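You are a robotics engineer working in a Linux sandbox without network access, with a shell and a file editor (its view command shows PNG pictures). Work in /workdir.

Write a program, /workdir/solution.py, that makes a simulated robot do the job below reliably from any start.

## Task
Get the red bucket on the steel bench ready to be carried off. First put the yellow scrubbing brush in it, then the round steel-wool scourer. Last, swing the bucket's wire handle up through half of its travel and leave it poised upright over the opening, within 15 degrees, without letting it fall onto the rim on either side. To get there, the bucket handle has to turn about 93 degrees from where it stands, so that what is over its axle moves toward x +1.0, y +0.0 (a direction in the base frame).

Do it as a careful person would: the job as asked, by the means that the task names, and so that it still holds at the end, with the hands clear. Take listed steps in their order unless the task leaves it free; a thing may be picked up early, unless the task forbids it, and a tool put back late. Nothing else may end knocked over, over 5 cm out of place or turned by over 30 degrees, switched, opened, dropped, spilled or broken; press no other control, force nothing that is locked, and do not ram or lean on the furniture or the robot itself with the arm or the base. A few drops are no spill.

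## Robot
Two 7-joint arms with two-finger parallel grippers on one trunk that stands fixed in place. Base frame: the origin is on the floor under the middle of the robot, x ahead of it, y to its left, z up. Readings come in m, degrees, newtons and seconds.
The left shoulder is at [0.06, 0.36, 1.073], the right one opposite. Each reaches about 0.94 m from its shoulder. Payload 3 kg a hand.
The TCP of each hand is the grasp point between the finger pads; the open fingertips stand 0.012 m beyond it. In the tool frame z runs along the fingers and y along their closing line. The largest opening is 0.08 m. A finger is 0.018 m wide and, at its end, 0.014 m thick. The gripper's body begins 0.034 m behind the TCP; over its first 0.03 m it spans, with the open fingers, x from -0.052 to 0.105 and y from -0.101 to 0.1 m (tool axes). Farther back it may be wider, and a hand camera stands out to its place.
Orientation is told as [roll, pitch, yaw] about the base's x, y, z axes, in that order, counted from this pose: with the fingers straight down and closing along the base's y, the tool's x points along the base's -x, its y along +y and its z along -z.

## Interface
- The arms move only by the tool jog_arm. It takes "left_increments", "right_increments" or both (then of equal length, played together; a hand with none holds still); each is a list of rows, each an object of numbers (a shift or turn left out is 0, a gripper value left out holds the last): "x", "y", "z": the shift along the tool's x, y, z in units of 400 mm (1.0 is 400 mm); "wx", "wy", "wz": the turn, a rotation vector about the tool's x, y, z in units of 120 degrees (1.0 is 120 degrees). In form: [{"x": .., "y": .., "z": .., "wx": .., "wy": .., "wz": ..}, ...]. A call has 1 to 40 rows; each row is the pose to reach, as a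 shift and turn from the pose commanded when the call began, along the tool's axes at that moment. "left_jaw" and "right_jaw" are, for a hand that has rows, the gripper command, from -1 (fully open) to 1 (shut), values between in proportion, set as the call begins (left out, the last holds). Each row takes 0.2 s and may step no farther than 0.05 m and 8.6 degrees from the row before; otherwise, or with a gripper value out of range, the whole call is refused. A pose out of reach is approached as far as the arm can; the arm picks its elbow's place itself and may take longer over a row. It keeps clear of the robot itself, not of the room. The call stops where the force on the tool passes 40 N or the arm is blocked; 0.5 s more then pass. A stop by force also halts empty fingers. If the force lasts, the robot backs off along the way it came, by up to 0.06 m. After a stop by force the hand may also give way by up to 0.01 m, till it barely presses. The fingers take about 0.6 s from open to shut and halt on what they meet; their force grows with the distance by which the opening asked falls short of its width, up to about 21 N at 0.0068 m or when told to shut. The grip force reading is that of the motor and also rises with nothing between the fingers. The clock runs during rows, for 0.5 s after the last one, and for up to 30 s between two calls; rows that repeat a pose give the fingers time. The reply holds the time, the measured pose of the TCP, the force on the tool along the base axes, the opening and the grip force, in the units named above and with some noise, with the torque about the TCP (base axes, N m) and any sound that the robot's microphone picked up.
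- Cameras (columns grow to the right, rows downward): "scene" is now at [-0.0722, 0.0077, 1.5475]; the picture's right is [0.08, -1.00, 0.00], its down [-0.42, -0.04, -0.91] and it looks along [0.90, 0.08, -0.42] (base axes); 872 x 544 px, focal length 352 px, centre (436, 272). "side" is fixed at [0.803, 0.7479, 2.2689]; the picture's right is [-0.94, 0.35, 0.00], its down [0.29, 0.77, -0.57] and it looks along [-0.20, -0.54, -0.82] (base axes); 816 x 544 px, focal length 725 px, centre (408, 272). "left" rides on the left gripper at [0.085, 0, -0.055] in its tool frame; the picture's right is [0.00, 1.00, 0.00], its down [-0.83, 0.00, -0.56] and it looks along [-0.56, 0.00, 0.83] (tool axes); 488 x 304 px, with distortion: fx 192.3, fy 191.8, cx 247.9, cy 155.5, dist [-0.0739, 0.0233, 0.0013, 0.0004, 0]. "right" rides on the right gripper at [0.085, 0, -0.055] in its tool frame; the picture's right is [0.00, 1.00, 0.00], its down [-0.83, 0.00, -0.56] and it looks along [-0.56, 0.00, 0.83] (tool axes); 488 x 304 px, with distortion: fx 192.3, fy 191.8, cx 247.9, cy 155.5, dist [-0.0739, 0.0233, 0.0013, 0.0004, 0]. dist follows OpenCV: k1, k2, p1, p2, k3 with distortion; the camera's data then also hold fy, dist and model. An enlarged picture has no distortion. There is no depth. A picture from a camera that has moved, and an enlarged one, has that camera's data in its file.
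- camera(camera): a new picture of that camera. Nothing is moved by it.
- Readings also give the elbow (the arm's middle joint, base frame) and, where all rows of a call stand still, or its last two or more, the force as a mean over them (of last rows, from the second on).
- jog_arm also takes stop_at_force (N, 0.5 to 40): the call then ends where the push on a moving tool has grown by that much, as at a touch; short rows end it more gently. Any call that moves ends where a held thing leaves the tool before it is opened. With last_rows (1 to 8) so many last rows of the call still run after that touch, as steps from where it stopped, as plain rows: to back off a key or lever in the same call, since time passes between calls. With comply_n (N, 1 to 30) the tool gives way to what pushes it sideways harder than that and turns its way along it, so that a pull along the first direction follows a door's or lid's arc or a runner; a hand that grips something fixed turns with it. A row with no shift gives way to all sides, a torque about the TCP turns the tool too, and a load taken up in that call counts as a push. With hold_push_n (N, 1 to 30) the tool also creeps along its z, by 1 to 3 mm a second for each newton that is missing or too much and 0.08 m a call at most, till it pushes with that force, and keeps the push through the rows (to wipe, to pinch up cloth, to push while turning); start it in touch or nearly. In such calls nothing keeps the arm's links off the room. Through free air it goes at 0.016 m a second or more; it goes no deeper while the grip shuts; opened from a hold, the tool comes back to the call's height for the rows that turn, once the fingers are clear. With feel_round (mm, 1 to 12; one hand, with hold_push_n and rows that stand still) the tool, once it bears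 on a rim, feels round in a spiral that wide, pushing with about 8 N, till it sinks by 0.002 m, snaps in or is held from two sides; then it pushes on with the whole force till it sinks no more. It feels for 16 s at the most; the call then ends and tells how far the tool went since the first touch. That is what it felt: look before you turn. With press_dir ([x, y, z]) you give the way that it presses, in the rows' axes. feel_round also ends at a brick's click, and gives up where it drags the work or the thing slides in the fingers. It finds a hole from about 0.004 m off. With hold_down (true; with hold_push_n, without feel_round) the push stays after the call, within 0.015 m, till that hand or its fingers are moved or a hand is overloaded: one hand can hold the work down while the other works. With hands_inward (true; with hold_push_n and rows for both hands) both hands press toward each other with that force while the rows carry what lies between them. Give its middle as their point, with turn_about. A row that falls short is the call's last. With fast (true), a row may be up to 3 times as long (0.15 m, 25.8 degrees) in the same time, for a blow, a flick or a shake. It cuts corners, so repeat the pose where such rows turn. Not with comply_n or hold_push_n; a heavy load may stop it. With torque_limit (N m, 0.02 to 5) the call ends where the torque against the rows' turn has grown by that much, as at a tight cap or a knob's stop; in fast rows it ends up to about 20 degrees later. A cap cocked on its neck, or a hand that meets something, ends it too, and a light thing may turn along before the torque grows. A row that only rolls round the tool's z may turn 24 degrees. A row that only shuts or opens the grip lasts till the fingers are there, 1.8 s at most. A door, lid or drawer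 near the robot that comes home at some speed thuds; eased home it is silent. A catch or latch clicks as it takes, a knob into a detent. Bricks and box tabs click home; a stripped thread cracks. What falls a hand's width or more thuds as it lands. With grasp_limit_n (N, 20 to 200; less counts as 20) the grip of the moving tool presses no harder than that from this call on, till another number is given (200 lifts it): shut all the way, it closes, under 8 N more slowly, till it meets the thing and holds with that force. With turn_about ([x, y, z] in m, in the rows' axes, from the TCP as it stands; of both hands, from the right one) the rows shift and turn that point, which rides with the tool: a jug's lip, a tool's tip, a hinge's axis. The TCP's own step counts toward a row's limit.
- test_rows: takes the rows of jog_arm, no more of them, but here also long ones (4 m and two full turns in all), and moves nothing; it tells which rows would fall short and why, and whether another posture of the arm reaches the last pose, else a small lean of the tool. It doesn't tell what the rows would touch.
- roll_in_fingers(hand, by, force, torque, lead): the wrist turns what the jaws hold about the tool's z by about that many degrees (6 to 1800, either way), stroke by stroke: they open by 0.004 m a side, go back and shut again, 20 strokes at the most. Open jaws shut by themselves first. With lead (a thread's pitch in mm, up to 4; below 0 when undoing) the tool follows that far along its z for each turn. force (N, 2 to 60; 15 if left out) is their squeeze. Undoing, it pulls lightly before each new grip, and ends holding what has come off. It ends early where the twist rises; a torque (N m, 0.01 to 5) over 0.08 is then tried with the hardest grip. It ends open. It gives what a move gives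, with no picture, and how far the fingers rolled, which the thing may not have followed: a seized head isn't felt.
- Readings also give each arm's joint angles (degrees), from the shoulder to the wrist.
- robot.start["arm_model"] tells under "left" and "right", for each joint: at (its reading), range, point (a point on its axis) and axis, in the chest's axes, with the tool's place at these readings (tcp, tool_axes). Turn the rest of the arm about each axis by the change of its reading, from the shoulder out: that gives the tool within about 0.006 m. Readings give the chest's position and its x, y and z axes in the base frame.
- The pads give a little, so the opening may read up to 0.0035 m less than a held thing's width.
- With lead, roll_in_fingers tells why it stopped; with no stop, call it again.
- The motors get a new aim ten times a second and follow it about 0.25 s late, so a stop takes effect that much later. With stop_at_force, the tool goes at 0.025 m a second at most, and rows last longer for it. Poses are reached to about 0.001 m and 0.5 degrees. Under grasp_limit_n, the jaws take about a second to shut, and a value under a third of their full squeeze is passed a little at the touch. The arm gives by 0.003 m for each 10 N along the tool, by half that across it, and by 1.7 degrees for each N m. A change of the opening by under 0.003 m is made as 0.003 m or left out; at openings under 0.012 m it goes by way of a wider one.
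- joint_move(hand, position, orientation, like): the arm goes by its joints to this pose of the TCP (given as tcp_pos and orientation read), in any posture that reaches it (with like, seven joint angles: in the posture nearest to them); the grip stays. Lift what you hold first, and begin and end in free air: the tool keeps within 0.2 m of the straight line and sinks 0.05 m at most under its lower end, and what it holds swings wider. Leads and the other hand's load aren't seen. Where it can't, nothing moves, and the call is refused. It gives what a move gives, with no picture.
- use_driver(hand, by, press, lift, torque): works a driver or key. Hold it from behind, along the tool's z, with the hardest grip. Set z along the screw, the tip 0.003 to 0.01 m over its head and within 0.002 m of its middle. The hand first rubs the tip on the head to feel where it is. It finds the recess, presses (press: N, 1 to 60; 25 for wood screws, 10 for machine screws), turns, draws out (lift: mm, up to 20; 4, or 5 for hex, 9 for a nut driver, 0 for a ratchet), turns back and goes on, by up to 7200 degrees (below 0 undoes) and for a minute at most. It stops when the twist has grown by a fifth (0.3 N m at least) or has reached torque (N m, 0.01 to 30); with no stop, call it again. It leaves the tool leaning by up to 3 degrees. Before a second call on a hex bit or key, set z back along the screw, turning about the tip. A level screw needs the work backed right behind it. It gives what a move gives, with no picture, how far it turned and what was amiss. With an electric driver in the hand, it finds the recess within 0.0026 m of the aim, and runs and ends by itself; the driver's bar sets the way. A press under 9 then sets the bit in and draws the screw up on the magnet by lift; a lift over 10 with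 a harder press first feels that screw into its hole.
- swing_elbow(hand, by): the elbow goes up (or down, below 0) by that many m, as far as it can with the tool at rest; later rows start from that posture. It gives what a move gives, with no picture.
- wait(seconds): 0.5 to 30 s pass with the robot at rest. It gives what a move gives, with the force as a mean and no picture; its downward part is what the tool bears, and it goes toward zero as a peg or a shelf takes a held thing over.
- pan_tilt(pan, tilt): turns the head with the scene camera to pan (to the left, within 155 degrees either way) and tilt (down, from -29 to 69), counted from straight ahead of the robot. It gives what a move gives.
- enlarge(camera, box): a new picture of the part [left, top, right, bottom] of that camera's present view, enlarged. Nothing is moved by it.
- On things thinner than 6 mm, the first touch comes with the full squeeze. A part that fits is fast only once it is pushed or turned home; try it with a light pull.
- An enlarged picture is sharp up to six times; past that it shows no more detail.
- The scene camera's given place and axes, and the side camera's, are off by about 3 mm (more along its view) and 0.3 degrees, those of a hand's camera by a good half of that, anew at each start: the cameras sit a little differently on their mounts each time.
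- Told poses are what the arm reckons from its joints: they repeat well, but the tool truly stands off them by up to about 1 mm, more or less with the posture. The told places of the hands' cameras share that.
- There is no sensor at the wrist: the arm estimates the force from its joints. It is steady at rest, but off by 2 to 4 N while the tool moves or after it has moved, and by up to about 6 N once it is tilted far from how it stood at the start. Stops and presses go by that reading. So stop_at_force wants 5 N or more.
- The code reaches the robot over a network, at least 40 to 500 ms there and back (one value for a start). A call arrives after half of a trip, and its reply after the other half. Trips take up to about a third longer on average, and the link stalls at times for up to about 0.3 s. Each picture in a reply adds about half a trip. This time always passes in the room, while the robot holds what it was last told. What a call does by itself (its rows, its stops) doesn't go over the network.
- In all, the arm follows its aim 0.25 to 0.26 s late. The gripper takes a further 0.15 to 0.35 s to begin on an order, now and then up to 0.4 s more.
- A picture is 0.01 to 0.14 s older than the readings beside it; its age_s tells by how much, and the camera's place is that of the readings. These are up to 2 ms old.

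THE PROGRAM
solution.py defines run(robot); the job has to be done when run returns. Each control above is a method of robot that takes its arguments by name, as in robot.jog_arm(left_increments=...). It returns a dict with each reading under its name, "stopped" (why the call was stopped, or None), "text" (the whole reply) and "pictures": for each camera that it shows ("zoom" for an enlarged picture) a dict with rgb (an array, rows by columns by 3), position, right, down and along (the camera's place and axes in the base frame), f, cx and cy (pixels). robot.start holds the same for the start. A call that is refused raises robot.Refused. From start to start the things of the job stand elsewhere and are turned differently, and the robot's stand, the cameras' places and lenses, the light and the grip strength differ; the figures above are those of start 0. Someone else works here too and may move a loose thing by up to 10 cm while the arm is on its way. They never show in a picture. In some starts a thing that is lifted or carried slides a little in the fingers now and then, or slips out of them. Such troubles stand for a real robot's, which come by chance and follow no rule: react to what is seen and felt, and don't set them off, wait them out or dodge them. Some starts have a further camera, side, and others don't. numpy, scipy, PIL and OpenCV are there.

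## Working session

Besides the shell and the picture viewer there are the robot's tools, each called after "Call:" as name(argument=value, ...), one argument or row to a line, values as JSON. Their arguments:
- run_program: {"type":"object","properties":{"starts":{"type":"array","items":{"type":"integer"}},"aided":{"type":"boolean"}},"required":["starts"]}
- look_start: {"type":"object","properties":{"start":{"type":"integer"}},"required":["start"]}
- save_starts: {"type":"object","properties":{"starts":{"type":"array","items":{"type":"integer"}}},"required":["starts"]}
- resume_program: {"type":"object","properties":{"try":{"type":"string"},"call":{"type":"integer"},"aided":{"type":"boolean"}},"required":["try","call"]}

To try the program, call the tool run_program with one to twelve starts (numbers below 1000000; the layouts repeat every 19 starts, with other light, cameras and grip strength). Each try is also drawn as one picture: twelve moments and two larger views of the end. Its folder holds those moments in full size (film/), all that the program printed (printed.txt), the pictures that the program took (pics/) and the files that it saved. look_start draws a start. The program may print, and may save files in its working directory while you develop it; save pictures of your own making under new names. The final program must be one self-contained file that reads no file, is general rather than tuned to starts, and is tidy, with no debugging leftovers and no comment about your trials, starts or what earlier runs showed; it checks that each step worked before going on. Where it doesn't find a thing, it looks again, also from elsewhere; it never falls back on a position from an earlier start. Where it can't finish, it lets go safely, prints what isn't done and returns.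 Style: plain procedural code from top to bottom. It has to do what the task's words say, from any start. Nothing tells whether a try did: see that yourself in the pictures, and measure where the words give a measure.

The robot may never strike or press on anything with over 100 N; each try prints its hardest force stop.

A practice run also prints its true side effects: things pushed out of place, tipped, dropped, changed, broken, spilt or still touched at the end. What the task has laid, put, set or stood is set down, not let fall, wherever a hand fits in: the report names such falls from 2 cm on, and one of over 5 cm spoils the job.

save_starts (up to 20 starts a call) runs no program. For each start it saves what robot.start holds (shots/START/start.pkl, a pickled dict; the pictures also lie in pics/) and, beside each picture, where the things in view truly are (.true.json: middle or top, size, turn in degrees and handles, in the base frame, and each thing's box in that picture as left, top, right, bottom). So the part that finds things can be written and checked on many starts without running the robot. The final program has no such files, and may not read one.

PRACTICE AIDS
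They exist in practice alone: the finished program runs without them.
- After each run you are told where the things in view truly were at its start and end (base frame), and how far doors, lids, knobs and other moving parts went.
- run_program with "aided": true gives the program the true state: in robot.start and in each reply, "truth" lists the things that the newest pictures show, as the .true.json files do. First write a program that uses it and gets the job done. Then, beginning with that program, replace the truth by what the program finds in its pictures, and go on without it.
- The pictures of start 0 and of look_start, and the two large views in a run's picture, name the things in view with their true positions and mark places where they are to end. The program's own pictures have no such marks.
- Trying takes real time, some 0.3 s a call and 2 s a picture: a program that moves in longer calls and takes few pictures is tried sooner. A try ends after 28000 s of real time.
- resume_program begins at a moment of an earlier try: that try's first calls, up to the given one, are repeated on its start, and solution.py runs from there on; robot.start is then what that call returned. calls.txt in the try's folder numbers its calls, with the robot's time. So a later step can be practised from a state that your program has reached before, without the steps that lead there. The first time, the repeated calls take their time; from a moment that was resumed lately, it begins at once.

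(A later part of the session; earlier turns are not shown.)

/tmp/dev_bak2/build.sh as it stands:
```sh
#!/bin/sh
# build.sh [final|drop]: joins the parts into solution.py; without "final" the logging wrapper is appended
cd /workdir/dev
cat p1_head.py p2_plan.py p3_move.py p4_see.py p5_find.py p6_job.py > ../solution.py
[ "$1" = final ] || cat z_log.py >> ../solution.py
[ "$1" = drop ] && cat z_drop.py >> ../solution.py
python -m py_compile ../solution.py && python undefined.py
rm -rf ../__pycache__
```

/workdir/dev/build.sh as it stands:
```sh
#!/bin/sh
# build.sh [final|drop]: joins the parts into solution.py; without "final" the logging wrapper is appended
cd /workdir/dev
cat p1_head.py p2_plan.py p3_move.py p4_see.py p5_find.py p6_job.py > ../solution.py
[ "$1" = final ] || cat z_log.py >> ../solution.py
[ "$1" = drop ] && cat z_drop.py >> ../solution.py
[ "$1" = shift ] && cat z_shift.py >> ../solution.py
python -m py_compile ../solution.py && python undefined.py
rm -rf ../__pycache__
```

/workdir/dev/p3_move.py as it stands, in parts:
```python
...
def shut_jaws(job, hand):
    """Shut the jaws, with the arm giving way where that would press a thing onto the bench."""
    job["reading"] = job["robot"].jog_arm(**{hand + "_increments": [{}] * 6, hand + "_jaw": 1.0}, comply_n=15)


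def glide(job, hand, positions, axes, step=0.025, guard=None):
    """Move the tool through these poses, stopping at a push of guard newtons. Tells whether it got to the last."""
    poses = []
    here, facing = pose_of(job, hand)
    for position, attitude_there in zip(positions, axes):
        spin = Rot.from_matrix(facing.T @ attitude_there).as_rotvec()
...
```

```bash
cd /workdir && sed -n 830,1231p solution.py
```

```text
              + np.clip(bright_out.mean(0) - bright_in.mean(0), -0.4, 0.3)
              - 2 * np.maximum(colour_in.mean(0) - np.maximum(0.25, 0.7 * colour_out.mean(0)), 0))
    count = np.isfinite(spokes).sum(1)
    return np.where(count >= 6, np.nansum(spokes, 1) / np.maximum(count, 11), np.nan)


def fit_scourer(views, near, within, bucket):
    """The spot on the level of a place, within that reach of it, that most looks like the scourer.

    Each spot is judged by all the pictures in which the bucket does not hide it.
    """
    def scores_of(spots):
        scores = np.array([scourer_scores(view, spots) for view in views])
        for view, row in zip(views, scores):
            sight_lines = np.linspace(spots, view["position"], 60)
            row[gaps(sight_lines, 0.008, bucket, False)[1].min(0) < 0] = np.nan
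        return np.nansum(scores, 0) / np.maximum(np.isfinite(scores).sum(0), 1.2 if len(views) > 1 else 1)

    spots = grid_round(near + SCOURER_HEIGHT / 2 * UP, within, 0.008)
    spots = grid_round(spots[np.argmax(scores_of(spots))], 0.012, 0.001)
    scores = scores_of(spots)
    middle = np.average(spots, 0, np.exp((scores - scores.max()) / 0.03))
    return {"middle": middle, "yaw": 0.0, "roll": 0.0, "match": scores.max() / 1.8}


def best_match(things):
    return max(filter(None, things), key=lambda thing: thing["match"], default=None)


def recognise(name, views, near, within, bucket, least, expected=None):
    """The brush or the scourer on the level of a place and within that reach of it, or None.

    It has to match the pictures by more than least; a match of 1 is perfect. expected is the thing as last seen.
    """
    if name == SCOURER:
        fits = [fit_scourer(views, near, within, bucket)]
    else:
        fits = [fit for view in views for fit in brush_fits(view, near, within, expected)]
    return best_match(fit for fit in fits if fit["match"] > least)


def brush_handle_balls():
    return ball_line((-0.05, 0, 0.033), (0.04, 0, 0.033), 0.012, 0.012, 7)


def grasp_of(name, thing):
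    """Where and how to take a thing, and its bulk as balls."""
    if name == SCOURER:
        balls = np.c_[ring(SCOURER_RADIUS - SCOURER_HEIGHT / 2, 0, 6), np.full(6, SCOURER_HEIGHT / 2)]
        point, bar, opening = (0, 0, 0.003), None, JAW_SPAN
    else:
        balls = np.vstack([ball_line((-0.07, y, z), (0.07, y, z), 0.013, 0.013, 6)
                           for y in (-0.019, 0.019) for z in (-0.029, -0.012)] + [brush_handle_balls()])
        point, bar, opening = (-0.004, 0, 0.033), thing["yaw"], 0.052
        if thing["roll"]:  # on its side, it is taken across plate and bristles
            point, opening = (-0.004, 0.014 * np.sign(thing["roll"]), -0.024), 0.064
    return {"point": thing["middle"] + axes_of(thing) @ point, "bar": bar, "opening": opening,
            "balls": placed(balls, thing["middle"], axes_of(thing))}


# ---------------------------------------------------------------- looking

def with_fingers_marked(job, view, camera):
    if camera in HANDS:
        fingers = placed(hand_balls(opening_of(job, camera))[-FINGER_BALLS:], *pose_of(job, camera))
        view["unused"] = drawn(view, [ball[:3] + globe(ball[3] + 0.003) for ball in fingers])
    return view


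def look(job, camera):
    view = prepared(job["robot"].camera(camera=camera)["pictures"][camera])
    return with_fingers_marked(job, view, camera)


def look_closer(job, camera, view, points):
    """An enlarged picture of the part of a camera's present view that shows these points."""
    pixels, size = pixels_of(view, points), np.array(view["rgb"].shape[1::-1])
    half = size * np.clip((np.ptp(pixels, axis=0) / size).max() * 0.55, 0.1, 0.5)
    middle = np.clip((pixels.min(0) + pixels.max(0)) / 2, half, size - half)
    box = np.rint(np.r_[middle - half, middle + half]).astype(int).tolist()
    zoom = prepared(job["robot"].enlarge(camera=camera, box=box)["pictures"]["zoom"], view["cast"])
    return with_fingers_marked(job, zoom, camera)


def look_down(job, hand, target):
    """A picture from a hand that has gone to look down on a place, with the other one parked."""
    park(job, [other_than(hand)])
    travel(job, hand, plan_look(job, hand, target)["q"][0])
    return look(job, hand)


def survey_bucket(job):
    """Find the bucket, the bench top under it and its handle, turning the head if need be. Tells whether it did."""
    for pan in (None, 0, 30, -30):
        if pan is not None:
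            job["robot"].pan_tilt(pan=pan, tilt=30)
        scene = look(job, "scene")
        rough = spot_bucket(scene)
        if rough is None:
            continue
        bounds = rough + np.vstack([ring(0.16, 0), ring(0.16, PIVOT_HEIGHT + BAIL_RADIUS + 0.02)])
        zoom = look_closer(job, "scene", scene, bounds)
        foot = fit_bucket([zoom, look(job, "left"), look(job, "right")], rough, height_free=True)
        if foot is None:
            continue
        in_scene, in_zoom = fit_bucket([scene], foot), fit_bucket([zoom], foot, height_free=True)
        if in_scene is None or in_zoom is None:
            continue
        facings, bails = np.radians(np.arange(0, 360, 1.5)), np.radians(np.arange(0, 97))
        handle = fit_handle(zoom, in_zoom, facings, bails, BAIL_AT_REST)
        if handle:
            job["bucket"] = dict(handle, foot=foot, in_scene=in_scene)
            return True
    return False


def bucket_has_moved(job):
    """Follow the bucket with the head's camera. Tells whether it has changed its place by more than a nudge."""
    bucket, scene = job["bucket"], look(job, "scene")
    seen = fit_bucket([scene], bucket["in_scene"])
    shift = 0 if seen is None else np.linalg.norm(seen - bucket["in_scene"])
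    if shift > 0.003:
        bucket.update(foot=bucket["foot"] + seen - bucket["in_scene"], in_scene=seen)
    if shift > 0.008:
        facings = bucket["facing"] + np.arange(-0.8, 0.8, 0.02)
        bucket.update(fit_handle(scene, seen, facings, bucket["bail"], bucket["bail"]) or {})
    return shift > 0.008


def refine_bucket(job, view):
    """Correct the bucket's place by a hand's picture from close by."""
    bucket = job["bucket"]
    foot = fit_bucket([view], bucket["foot"])
    if foot is not None and np.linalg.norm(foot - bucket["foot"]) < 0.015:
        bucket["foot"] = (2 * bucket["foot"] + foot) / 3


def recognise_outside(name, views, place, within, bucket):
    """A thing on the bench beside the bucket, or None."""
    thing = recognise(name, views, place, within, bucket, LEAST_MATCH[name])
    return thing if thing and np.linalg.norm((thing["middle"] - bucket["foot"])[:2]) > 0.11 else None


def recognise_inside(name, view, bucket):
    """A thing as it lies on the bucket's floor or on what is in there, or None.

    Bristles look like steel wool, so those of a brush on its side are left out of the picture.
    """
    brush = recognise_inside(BRUSH, view, bucket) if name == SCOURER else None
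    if brush and brush["roll"]:
        bristles = [np.vstack(points[:, None] + globe(0.008)) for points in brush_parts(brush)[1]]
        view = dict(view, unused=view["unused"] | drawn(view, bristles))
    return best_match(recognise(name, [view], bucket["foot"] + height * UP, 0.09, bucket, LEAST_MATCH_IN_BUCKET)
                      for height in (0.004, 0.04, 0.085))


def find_from_afar(job, name):
    """Look for a thing on the bench from the head and the parked hands."""
    park(job)
    bucket_has_moved(job)
    views = [look(job, camera) for camera in ("scene",) + HANDS]
    return recognise_outside(name, views, job["bucket"]["foot"], 0.75, job["bucket"])


def find_from_above(job, name):
    """Look for a thing on the bench from above, on either side of the bucket."""
    bucket = job["bucket"]
    places = {"left": bucket["foot"] + (0, 0.3, 0), "right": bucket["foot"] - (0, 0.3, 0)}
    return best_match(recognise_outside(name, [look_down(job, hand, place)], place, 0.35, bucket)
                      for hand, place in places.items())


def is_in_bucket(job, name, hand):
    """Look into the bucket from above and tell whether the thing is there. The brush's handle is noted as a ridge."""
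    bucket = job["bucket"]
    view = look_down(job, hand, bucket["foot"])
    refine_bucket(job, view)
    zoom = look_closer(job, hand, view, bucket["foot"] + np.vstack([ring(0.11, 0), ring(0.12, 0.1)]))
    thing = recognise_inside(name, dict(zoom, rgb=zoom["rgb"] / LIGHT_IN_BUCKET), bucket)
    if thing and name == BRUSH:
        job["ridge"] = placed(brush_handle_balls(), thing["middle"] - bucket["foot"], axes_of(thing))
    return thing is not None


def measure_handle(job, view, facing_doubt, bail_doubt):
    """Bring the handle's facing and angle up to date from a hand's picture. Tells whether the grip was seen."""
    bucket = job["bucket"]
    refine_bucket(job, view)
    facings = bucket["facing"] + np.arange(-facing_doubt, facing_doubt, 0.01)
    bails = bucket["bail"] + np.arange(-bail_doubt, bail_doubt, 0.015)
    handle = fit_handle(view, bucket["foot"], facings, bails, bucket["bail"])
    bucket.update(handle or {})
    return handle is not None


def check_handle(job, hand):
    """Measure the handle's angle, take the hand away and see that it stays. Tells whether the angle is known."""
    bucket = job["bucket"]
    bucket["bail"] = 0.0
    measured = measure_handle(job, look(job, hand), 0.15, BAIL_AT_REST + 0.05)
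    park(job, [hand])
    if measured:
        scene, nearby = look(job, "scene"), np.arange(-0.14, 0.14, 0.01)
        foot = fit_bucket([scene], bucket["foot"], height_free=True)
        facing, bail = bucket["facing"], bucket["bail"]
        if foot is not None and fit_handle(scene, foot, facing + nearby, bail + nearby, bail):
            return True
    bucket["bail"] = 0.0
    view = look_down(job, hand, grip_point(bucket, 0) - 0.06 * UP)
    measured = measure_handle(job, view, 0.15, BAIL_AT_REST + 0.05)
    park(job, [hand])
    return measured


# ---------------------------------------------------------------- the steps of the job

def holds(job, hand):
    return 0.012 < opening_of(job, hand) < 0.062


def small_shift(view, thing, seen, tolerance):
    """The level shift, across the line of sight, with which a thing is seen; None if it is turned or farther off."""
    shift, sight = seen["middle"] - thing["middle"], unit(seen["middle"] - view["position"])
    across = shift - (shift @ sight) * sight
    turned = abs(np.sin(seen["yaw"] - thing["yaw"])) > 0.15 or axes_of(seen)[:, 2] @ axes_of(thing)[:, 2] < 0.9
    if turned or np.linalg.norm(across) > tolerance or np.linalg.norm(shift) > 0.035:
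        return None
    return across * (1, 1, 0)


def is_in_place(name, view, thing, bucket):
    """Tells whether a picture from very close by shows the thing where it was.

    From there a small error in its height changes its size, so several heights are tried.
    """
    places = [np.r_[thing["middle"][:2], bucket["foot"][2] + rise] for rise in (-0.004, 0, 0.004, 0.008)]
    seen = best_match(recognise(name, [view], place, 0.008, bucket, LEAST_MATCH[name], thing) for place in places)
    return seen is not None and small_shift(view, thing, seen, 0.012) is not None


def approach(job, name, thing, track, blocked):
    """Go down a grasping track, looking at the thing at each stage and following small errors.

    Gives the thing as last seen, or None, and whether the fingers now stand round it.
    """
    hand, bucket = track["hand"], job["bucket"]
    for stage, tolerance in ((slice(1, 7), 0.007), (slice(7, 9), 0.01)):
        view, place = look(job, hand), np.r_[thing["middle"][:2], bucket["foot"][2]]
        seen = recognise(name, [view], place, 0.16, bucket, LEAST_MATCH[name], thing)
        shift = seen and small_shift(view, thing, seen, tolerance)
        if shift is None:
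            return seen, False
        track["positions"] += shift
        thing = dict(seen, middle=thing["middle"] + shift)
        if not glide(job, hand, track["positions"][stage], track["axes"][stage], guard=8):
            blocked.append(track["axes"][-1])
            return thing, False
    return (thing, True) if is_in_place(name, look(job, hand), thing, bucket) else (None, False)


def pick_up(job, name, thing):
    """Take a thing off the bench and lift it. Gives the track that was used, with the load, or None."""
    blocked = []
    for _ in range(8):
        grasp = grasp_of(name, thing)
        hand = min(HANDS, key=lambda hand: np.linalg.norm(from_shoulder(job, hand, grasp["point"])))
        track = plan_grasp(job, hand, grasp, blocked)
        if track["fault"] > 0.002:
            track = min(track, plan_grasp(job, other_than(hand), grasp, blocked), key=lambda track: track["price"])
        if track["fault"] > GREATEST_FAULT:
            return None
        hand = track["hand"]
        park(job, [other_than(hand)])
        open_jaws(job, hand, grasp["opening"])
        if not travel(job, hand, track["q"][0]):
            blocked.append(track["axes"][-1])
            continue
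        if bucket_has_moved(job):
            continue
        thing, in_place = approach(job, name, thing, track, blocked)
        if in_place:
            shut_jaws(job, hand)
            position, axes = pose_of(job, hand)
            load = placed(grasp_of(name, thing)["balls"], -position @ axes, axes.T)
            if holds(job, hand):
                retreat(job, track)
            if holds(job, hand):
                return dict(track, opening=grasp["opening"], load=load)
            open_jaws(job, hand, grasp["opening"])
            thing = None
        retreat(job, track)
        if thing is None:
            return None
    return None


def lower_into_bucket(job, held):
    """Carry the held thing as deep into the bucket as the arm can and let go. Tells whether it left the hand there."""
    hand = held["hand"]
    for _ in range(4):
        track = plan_lowering(job, hand, held["load"])
        arrived = travel(job, hand, track["q"][0], held["load"])
        if not holds(job, hand):
            return False
        if bucket_has_moved(job) or not arrived:
            continue
        arrived = glide(job, hand, track["positions"][1:], track["axes"][1:], guard=7)
        moved = bucket_has_moved(job)
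        x, y, z = (placed(held["load"], *pose_of(job, hand))[:, :3] - job["bucket"]["foot"]).T
        inside = np.hypot(x, y).max() < RIM_RADIUS - 0.02 and (z.max() < RIM_HEIGHT or (arrived and not moved))
        if inside:
            open_jaws(job, hand, held["opening"])
        retreat(job, track)
        if inside or not holds(job, hand):
            return inside
    put_back(job, held)
    return False


def put_back(job, held):
    """Set the held thing down where it was taken from."""
    hand = held["hand"]
    travel(job, hand, held["q"][0], held["load"])
    glide(job, hand, held["positions"], held["axes"], guard=7)
    open_jaws(job, hand, held["opening"])
    retreat(job, held)


def stow(job, name):
    """Put one thing into the bucket, starting afresh whenever it gets away. Tells whether it is in."""
    lifted = let_go_inside = False
    for attempt in range(8):
        thing = find_from_afar(job, name)
        if thing is None and lifted and is_in_bucket(job, name, HANDS[attempt % 2]):
            return True
        thing = thing or find_from_above(job, name)
        if thing is None and let_go_inside:
            return True
        held = thing and pick_up(job, name, thing)
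        if held:
            lifted, let_go_inside = True, lower_into_bucket(job, held)
            open_jaws(job, held["hand"], JAW_SPAN)
            if let_go_inside and is_in_bucket(job, name, held["hand"]):
                return True
    return False


def swing(job, track):
    """Run a swinging track from its first pose, watching the bucket on the way in. Tells whether it got through.

    If the bucket moves or the hand is held up, the hand goes back the way it came, which lays the handle down again.
    """
    hand, positions, axes = track["hand"], track["positions"], track["axes"]
    at_grip = all(glide(job, hand, positions[[k]], axes[[k]], 0.01, guard=15) and not bucket_has_moved(job)
                  for k in (1, 2, 3))
    if at_grip and glide(job, hand, positions[4:-2], axes[4:-2], 0.01, guard=15):
        glide(job, hand, positions[-2:], axes[-2:], 0.01)
        return True
    retreat(job, dict(track, positions=positions[:-2]))
    return False


def raise_handle(job):
    """Carry the handle up on a finger and leave it upright. Tells whether it stands so with the hands clear."""
    bucket = job["bucket"]
    for _ in range(6):
        bucket_has_moved(job)
        track = min((plan_swing(job, hand) for hand in HANDS), key=lambda track: track["price"])
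        if track["fault"] > GREATEST_FAULT:
            return False
        hand, planned = track["hand"], dict(bucket)
        park(job, [other_than(hand)])
        open_jaws(job, hand, SWING_OPENING)
        if not travel(job, hand, track["q"][0]) or bucket_has_moved(job):
            continue
        if measure_handle(job, look(job, hand), 0.5, 0.3):
            if np.linalg.norm(grip_point(bucket, bucket["bail"]) - grip_point(planned, planned["bail"])) > 0.012:
                continue
            if not swing(job, dict(track, positions=track["positions"] + bucket["foot"] - planned["foot"])):
                continue
            job["robot"].wait(seconds=2)
        if check_handle(job, hand) and abs(bucket["bail"]) < UPRIGHT_WITHIN:
            return True
    return False


def run(robot):
    job = {"robot": robot, "reading": robot.start, "bucket": None, "ridge": NO_BALLS,
           "arms": {hand: arm_of(robot.start, hand) for hand in HANDS}}
    left_to_do = ["put the brush in the bucket", "put the scourer in the bucket", "stand the handle upright"]
    park(job)
    if survey_bucket(job) and stow(job, BRUSH):
        left_to_do.pop(0)
        if stow(job, SCOURER):
            left_to_do.pop(0)
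            if raise_handle(job):
                left_to_do.pop(0)
    park(job)
    if left_to_do:
        print("Not done: " + "; ".join(left_to_do) + ".")
    else:
        print("The brush and the scourer are in the bucket, and its handle stands upright.")
```

```bash
cd /workdir/dev && python - <<'EOF'
p='p3_move.py'
s=open(p).read()
old='''    """Shut the jaws, with the arm giving way where that would press a thing onto the bench."""
    job["reading"] = job["robot"].jog_arm(**{hand + "_increments": [{}] * 6, hand + "_jaw": 1.0}, comply_n=15)
'''
new='''    """Shut the jaws, with the arm giving way where that would press a thing onto the bench.

    A stop may halt the fingers half way, so after one they are told to shut once more.
    """
    for _ in range(2):
        job["reading"] = job["robot"].jog_arm(**{hand + "_increments": [{}] * 6, hand + "_jaw": 1.0}, comply_n=15)
        if not job["reading"]["stopped"]:
            break
'''
assert old in s
open(p,'w').write(s.replace(old,new))
EOF
./build.sh final && cp ../solution.py good_032.py && awk 'length>120' ../solution.py | wc -l
```

```text
unused globals set()
0
```

Call:
run_program(
  starts=[86,87,88,89,90,91,92,93,94,95,96,97],
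)

```text
start 86: the program ran to its end; ended at 251 s after 79 calls; force stops 0; side effects: none; picture: runs/032_start86/film.png
truly, at the start (base frame, m): scrubbing brush middle [0.761, -0.402, 0.897], turned 151.0 degrees; bucket middle [0.805, 0.149, 0.987], turned -90.0 degrees; steel scourer middle [0.93, 0.448, 0.872], turned -86.0 degrees; bucket handle middle [0.672, 0.149, 1.093], turned to 93.0 degrees (shut 93.0, open -93.0)
truly, at the end (base frame, m): scrubbing brush middle [0.818, 0.199, 0.901], turned -3.0 degrees; bucket middle [0.808, 0.15, 0.987], turned -90.0 degrees; steel scourer middle [0.78, 0.117, 0.876], turned -99.0 degrees; bucket handle middle [0.804, 0.15, 1.233], turned to 1.7 degrees (shut 93.0, open -93.0)
truly, parts that move: bucket handle turns from 93 (shut) to -93 (open) degrees: 93 at the start, 1.7 to 93 on the way, 1.7 at the end; cutlery drawer slides from 0 (shut) to 400 (open) mm: 0 at the start, 0 to 0 on the way, 0 at the end; utensil drawer slides from 0 (shut) to 400 (open) mm: 0 at the start, 0 to 0 on the way, 0 at the end
The brush and the scourer are in the bucket, and its handle stands upright.

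start 87: the program ran to its end; ended at 220 s after 75 calls; force stops 0; side effects: none; picture: runs/032_start87/film.png
truly, at the start (base frame, m): scrubbing brush middle [0.711, -0.241, 0.897], turned 54.0 degrees; bucket middle [0.805, 0.099, 0.987], turned -90.0 degrees; steel scourer middle [0.667, 0.278, 0.872], turned -91.0 degrees; bucket handle middle [0.672, 0.099, 1.093], turned to 93.0 degrees (shut 93.0, open -93.0)
truly, at the end (base frame, m): scrubbing brush middle [0.818, 0.107, 0.901], turned -149.0 degrees; bucket middle [0.808, 0.1, 0.987], turned -90.0 degrees; steel scourer middle [0.847, 0.029, 0.894], turned -159.0 degrees; bucket handle middle [0.806, 0.1, 1.233], turned to 0.6 degrees (shut 93.0, open -93.0)
truly, parts that move: bucket handle turns from 93 (shut) to -93 (open) degrees: 93 at the start, 0.6 to 93 on the way, 0.6 at the end; utensil drawer slides from 0 (shut) to 400 (open) mm: 0 at the start, 0 to 0 on the way, 0 at the end; towel drawer slides from 0 (shut) to 400 (open) mm: 0 at the start, 0 to 0 on the way, 0 at the end
The brush and the scourer are in the bucket, and its handle stands upright.

start 88: the program ran to its end; ended at 245 s after 77 calls; force stops 0; side effects: none; picture: runs/032_start88/film.png
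truly, at the start (base frame, m): scrubbing brush middle [0.732, -0.542, 0.897], turned -106.0 degrees; bucket middle [0.805, -0.001, 0.987], turned -90.0 degrees; steel scourer middle [0.735, 0.277, 0.872], turned 78.0 degrees; bucket handle middle [0.672, -0.001, 1.093], turned to 93.0 degrees (shut 93.0, open -93.0)
truly, at the end (base frame, m): scrubbing brush middle [0.796, -0.002, 0.901], turned 18.0 degrees; bucket middle [0.806, -0.001, 0.987], turned -90.0 degrees; steel scourer middle [0.833, -0.069, 0.892], turned -1.0 degrees; bucket handle middle [0.8, -0.001, 1.233], turned to 2.4 degrees (shut 93.0, open -93.0)
truly, parts that move: bucket handle turns from 93 (shut) to -93 (open) degrees: 93 at the start, 2.4 to 93 on the way, 2.4 at the end; utensil drawer slides from 0 (shut) to 400 (open) mm: 0 at the start, 0 to 0 on the way, 0 at the end; cutlery drawer slides from 0 (shut) to 400 (open) mm: 0 at the start, 0 to 0 on the way, 0 at the end
The brush and the scourer are in the bucket, and its handle stands upright.

start 89: the program ran to its end; ended at 254 s after 80 calls; force stops 0; side effects: none; picture: runs/032_start89/film.png
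truly, at the start (base frame, m): scrubbing brush middle [0.662, -0.15, 0.897], turned 42.0 degrees; bucket middle [0.755, 0.099, 0.987], turned -90.0 degrees; steel scourer middle [0.668, 0.282, 0.872], turned -86.0 degrees; bucket handle middle [0.622, 0.099, 1.093], turned to 93.0 degrees (shut 93.0, open -93.0)
truly, at the end (base frame, m): scrubbing brush middle [0.778, 0.103, 0.901], turned -158.0 degrees; bucket middle [0.759, 0.1, 0.987], turned -91.0 degrees; steel scourer middle [0.784, 0.032, 0.891], turned 152.0 degrees; bucket handle middle [0.758, 0.1, 1.233], turned to 0.3 degrees (shut 93.0, open -93.0)
truly, parts that move: bucket handle turns from 93 (shut) to -93 (open) degrees: 93 at the start, 0.3 to 93 on the way, 0.3 at the end; utensil drawer slides from 0 (shut) to 400 (open) mm: 0 at the start, 0 to 0 on the way, 0 at the end; towel drawer slides from 0 (shut) to 400 (open) mm: 0 at the start, 0 to 0 on the way, 0 at the end; dish soap pump slides from 0 (shut) to 20 (open) mm: -0 at the start, -0 to -0 on the way, -0 at the end
The brush and the scourer are in the bucket, and its handle stands upright.

start 90: the program ran to its end; ended at 230 s after 74 calls; force stops 0; side effects: none; picture: runs/032_start90/film.png
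truly, at the start (base frame, m): scrubbing brush middle [0.588, -0.267, 0.897], turned 136.0 degrees; bucket middle [0.655, 0.049, 0.987], turned -90.0 degrees; steel scourer middle [0.695, 0.296, 0.872], turned 6.0 degrees; bucket handle middle [0.522, 0.049, 1.093], turned to 93.0 degrees (shut 93.0, open -93.0)
truly, at the end (base frame, m): scrubbing brush middle [0.652, 0.052, 0.901], turned 158.0 degrees; bucket middle [0.655, 0.049, 0.987], turned -90.0 degrees; steel scourer middle [0.606, -0.004, 0.892], turned 3.0 degrees; bucket handle middle [0.652, 0.049, 1.233], turned to 1.4 degrees (shut 93.0, open -93.0)
truly, parts that move: bucket handle turns from 93 (shut) to -93 (open) degrees: 93 at the start, 1.4 to 93 on the way, 1.4 at the end; utensil drawer slides from 0 (shut) to 400 (open) mm: 0 at the start, 0 to 0 on the way, 0 at the end; towel drawer slides from 0 (shut) to 400 (open) mm: 0 at the start, 0 to 0 on the way, 0 at the end; dish soap pump slides from 0 (shut) to 20 (open) mm: -0 at the start, -0 to -0 on the way, -0 at the end
The brush and the scourer are in the bucket, and its handle stands upright.

start 91: the program ran to its end; ended at 232 s after 75 calls; force stops 0; side effects: none; picture: runs/032_start91/film.png
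truly, at the start (base frame, m): scrubbing brush middle [0.613, -0.57, 0.897], turned 150.0 degrees; bucket middle [0.705, -0.001, 0.987], turned -90.0 degrees; steel scourer middle [0.723, 0.186, 0.872], turned 75.0 degrees; bucket handle middle [0.572, -0.001, 1.093], turned to 93.0 degrees (shut 93.0, open -93.0)
truly, at the end (base frame, m): scrubbing brush middle [0.698, 0.002, 0.901], turned -156.0 degrees; bucket middle [0.705, -0.001, 0.987], turned -90.0 degrees; steel scourer middle [0.727, -0.063, 0.876], turned -51.0 degrees; bucket handle middle [0.705, -0.001, 1.233], turned to 0.0 degrees (shut 93.0, open -93.0)
truly, parts that move: bucket handle turns from 93 (shut) to -93 (open) degrees: 93 at the start, 0 to 93 on the way, 0 at the end; cutlery drawer slides from 0 (shut) to 400 (open) mm: 0 at the start, 0 to 0 on the way, 0 at the end; utensil drawer slides from 0 (shut) to 400 (open) mm: 0 at the start, 0 to 0 on the way, 0 at the end; dish soap pump slides from 0 (shut) to 20 (open) mm: -0 at the start, -0 to -0 on the way, -0 at the end
The brush and the scourer are in the bucket, and its handle stands upright.

start 92: the program ran to its end; ended at 240 s after 84 calls; force stops 0; side effects: none; picture: runs/032_start92/film.png
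truly, at the start (base frame, m): scrubbing brush middle [0.689, -0.383, 0.897], turned 163.0 degrees; bucket middle [0.755, 0.049, 0.987], turned -90.0 degrees; steel scourer middle [0.699, 0.255, 0.872], turned 33.0 degrees; bucket handle middle [0.622, 0.049, 1.093], turned to 93.0 degrees (shut 93.0, open -93.0)
truly, at the end (base frame, m): scrubbing brush middle [0.75, 0.059, 0.901], turned 32.0 degrees; bucket middle [0.756, 0.049, 0.987], turned -90.0 degrees; steel scourer middle [0.784, -0.009, 0.876], turned 87.0 degrees; bucket handle middle [0.757, 0.049, 1.233], turned to -0.8 degrees (shut 93.0, open -93.0)
truly, parts that move: bucket handle turns from 93 (shut) to -93 (open) degrees: 93 at the start, -0.8 to 93 on the way, -0.8 at the end; utensil drawer slides from 0 (shut) to 400 (open) mm: 0 at the start, 0 to 0 on the way, 0 at the end; sanitiser pump slides from 0 (shut) to 20 (open) mm: -0 at the start, -0 to -0 on the way, -0 at the end; towel drawer slides from 0 (shut) to 400 (open) mm: 0 at the start, 0 to 0 on the way, 0 at the end; dish soap pump slides from 0 (shut) to 20 (open) mm: -0 at the start, -0 to -0 on the way, -0 at the end
The brush and the scourer are in the bucket, and its handle stands upright.

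start 93: the program ran to its end; ended at 242 s after 74 calls; force stops 0; side effects: none; picture: runs/032_start93/film.png
truly, at the start (base frame, m): scrubbing brush middle [0.582, -0.463, 0.897], turned 45.0 degrees; bucket middle [0.655, -0.001, 0.987], turned -90.0 degrees; steel scourer middle [0.751, 0.31, 0.872], turned 30.0 degrees; bucket handle middle [0.522, -0.001, 1.093], turned to 93.0 degrees (shut 93.0, open -93.0)
truly, at the end (base frame, m): scrubbing brush middle [0.652, 0.001, 0.901], turned 20.0 degrees; bucket middle [0.657, -0.001, 0.987], turned -90.0 degrees; steel scourer middle [0.674, -0.064, 0.876], turned 87.0 degrees; bucket handle middle [0.657, -0.001, 1.233], turned to 0.1 degrees (shut 93.0, open -93.0)
truly, parts that move: bucket handle turns from 93 (shut) to -93 (open) degrees: 93 at the start, 0.1 to 93 on the way, 0.1 at the end; utensil drawer slides from 0 (shut) to 400 (open) mm: 0 at the start, 0 to 0 on the way, 0 at the end; cutlery drawer slides from 0 (shut) to 400 (open) mm: 0 at the start, 0 to 0 on the way, 0 at the end; dish soap pump slides from 0 (shut) to 20 (open) mm: -0 at the start, -0 to -0 on the way, -0 at the end
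The brush and the scourer are in the bucket, and its handle stands upright.

start 94: the program ran to its end; ended at 240 s after 79 calls; force stops 0; side effects: none; picture: runs/032_start94/film.png
truly, at the start (base frame, m): scrubbing brush middle [0.616, -0.418, 0.897], turned -33.0 degrees; bucket middle [0.705, 0.049, 0.987], turned -90.0 degrees; steel scourer middle [0.577, 0.344, 0.872], turned 47.0 degrees; bucket handle middle [0.572, 0.049, 1.093], turned to 93.0 degrees (shut 93.0, open -93.0)
truly, at the end (base frame, m): scrubbing brush middle [0.701, 0.05, 0.901], turned 8.0 degrees; bucket middle [0.705, 0.049, 0.987], turned -90.0 degrees; steel scourer middle [0.707, -0.023, 0.891], turned 1.0 degrees; bucket handle middle [0.702, 0.049, 1.233], turned to 1.6 degrees (shut 93.0, open -93.0)
truly, parts that move: bucket handle turns from 93 (shut) to -93 (open) degrees: 93 at the start, 1.6 to 93 on the way, 1.6 at the end; utensil drawer slides from 0 (shut) to 400 (open) mm: 0 at the start, 0 to 0 on the way, 0 at the end; cutlery drawer slides from 0 (shut) to 400 (open) mm: 0 at the start, 0 to 0 on the way, 0 at the end; dish soap pump slides from 0 (shut) to 20 (open) mm: -0 at the start, -0 to -0 on the way, -0 at the end
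The brush and the scourer are in the bucket, and its handle stands upright.

start 95: the program ran to its end; ended at 249 s after 84 calls; force stops 0; side effects: none; picture: runs/032_start95/film.png
truly, at the start (base frame, m): scrubbing brush middle [0.69, -0.424, 0.897], turned -126.0 degrees; bucket middle [0.705, 0.099, 0.987], turned -90.0 degrees; steel scourer middle [0.591, 0.31, 0.872], turned -58.0 degrees; bucket handle middle [0.572, 0.099, 1.093], turned to 93.0 degrees (shut 93.0, open -93.0)
truly, at the end (base frame, m): scrubbing brush middle [0.696, 0.102, 0.901], turned -22.0 degrees; bucket middle [0.705, 0.099, 0.987], turned -90.0 degrees; steel scourer middle [0.664, 0.036, 0.892], turned 84.0 degrees; bucket handle middle [0.705, 0.099, 1.233], turned to 0.4 degrees (shut 93.0, open -93.0)
truly, parts that move: bucket handle turns from 93 (shut) to -93 (open) degrees: 93 at the start, 0.4 to 93 on the way, 0.4 at the end; utensil drawer slides from 0 (shut) to 400 (open) mm: 0 at the start, 0 to 0 on the way, 0 at the end; cutlery drawer slides from 0 (shut) to 400 (open) mm: 0 at the start, 0 to 0 on the way, 0 at the end
The brush and the scourer are in the bucket, and its handle stands upright.

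start 96: the program ran to its end; ended at 256 s after 78 calls; force stops 0; side effects: none; picture: runs/032_start96/film.png
truly, at the start (base frame, m): scrubbing brush middle [0.854, -0.456, 0.897], turned 71.0 degrees; bucket middle [0.855, -0.051, 0.987], turned -90.0 degrees; steel scourer middle [0.748, 0.215, 0.872], turned -16.0 degrees; bucket handle middle [0.722, -0.051, 1.093], turned to 93.0 degrees (shut 93.0, open -93.0)
truly, at the end (base frame, m): scrubbing brush middle [0.879, -0.049, 0.901], turned -168.0 degrees; bucket middle [0.86, -0.051, 0.987], turned -90.0 degrees; steel scourer middle [0.831, -0.12, 0.891], turned 149.0 degrees; bucket handle middle [0.853, -0.051, 1.233], turned to 3.4 degrees (shut 93.0, open -93.0)
truly, parts that move: bucket handle turns from 93 (shut) to -93 (open) degrees: 93 at the start, 3.4 to 93 on the way, 3.4 at the end; utensil drawer slides from 0 (shut) to 400 (open) mm: 0 at the start, 0 to 0 on the way, 0 at the end; sanitiser pump slides from 0 (shut) to 20 (open) mm: -0 at the start, -0 to -0 on the way, -0 at the end; towel drawer slides from 0 (shut) to 400 (open) mm: 0 at the start, 0 to 0 on the way, 0 at the end; cutlery drawer slides from 0 (shut) to 400 (open) mm: 0 at the start, 0 to 0 on the way, 0 at the end
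The brush and the scourer are in the bucket, and its handle stands upright.

start 97: the program ran to its end; ended at 217 s after 75 calls; force stops 0; side effects: none; picture: runs/032_start97/film.png
truly, at the start (base frame, m): scrubbing brush middle [0.716, -0.194, 0.897], turned -158.0 degrees; bucket middle [0.755, 0.099, 0.987], turned -90.0 degrees; steel scourer middle [0.657, 0.252, 0.872], turned -53.0 degrees; bucket handle middle [0.622, 0.099, 1.093], turned to 93.0 degrees (shut 93.0, open -93.0)
truly, at the end (base frame, m): scrubbing brush middle [0.763, 0.106, 0.901], turned 22.0 degrees; bucket middle [0.758, 0.1, 0.987], turned -91.0 degrees; steel scourer middle [0.779, 0.04, 0.876], turned 138.0 degrees; bucket handle middle [0.756, 0.1, 1.233], turned to 0.7 degrees (shut 93.0, open -93.0)
truly, parts that move: bucket handle turns from 93 (shut) to -93 (open) degrees: 93 at the start, 0.7 to 93 on the way, 0.7 at the end; utensil drawer slides from 0 (shut) to 400 (open) mm: 0 at the start, 0 to 0 on the way, 0 at the end; towel drawer slides from 0 (shut) to 400 (open) mm: 0 at the start, 0 to 0 on the way, 0 at the end; dish soap pump slides from 0 (shut) to 20 (open) mm: -0 at the start, -0 to -0 on the way, -0 at the end
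The brush and the scourer are in the bucket, and its handle stands upright.
```

```bash
cd /workdir && for d in runs/032_*; do echo "$d waits=$(grep -c wait $d/calls.txt) $(cat $d/printed.txt | tr '\n' ' ' | cut -c1-100)"; done; echo; head -5 runs/032_start92/calls.txt; grep -il "stop\|thud" runs/032_*/calls.txt; ls runs/032_start92; cmp solution.py dev/good_032.py && echo same; grep -n "truth\|open(\|pickle\|print(" solution.py
```

```text
runs/032_start86 waits=1 The brush and the scourer are in the bucket, and its handle stands upright. 
runs/032_start87 waits=1 The brush and the scourer are in the bucket, and its handle stands upright. 
runs/032_start88 waits=1 The brush and the scourer are in the bucket, and its handle stands upright. 
runs/032_start89 waits=1 The brush and the scourer are in the bucket, and its handle stands upright. 
runs/032_start90 waits=1 The brush and the scourer are in the bucket, and its handle stands upright. 
runs/032_start91 waits=1 The brush and the scourer are in the bucket, and its handle stands upright. 
runs/032_start92 waits=1 The brush and the scourer are in the bucket, and its handle stands upright. 
runs/032_start93 waits=1 The brush and the scourer are in the bucket, and its handle stands upright. 
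runs/032_start94 waits=1 The brush and the scourer are in the bucket, and its handle stands upright. 
runs/032_start95 waits=1 The brush and the scourer are in the bucket, and its handle stands upright. 
runs/032_start96 waits=1 The brush and the scourer are in the bucket, and its handle stands upright. 
runs/032_start97 waits=1 The brush and the scourer are in the bucket, and its handle stands upright. 

1 1.9 s joint_move
2 4.3 s joint_move
3 4.4 s camera
4 4.6 s enlarge
5 4.8 s camera
calls.txt
film
film.png
pics
printed.txt
solution.py
same
1235:        print("Not done: " + "; ".join(left_to_do) + ".")
1237:        print("The brush and the scourer are in the bucket, and its handle stands upright.")
```

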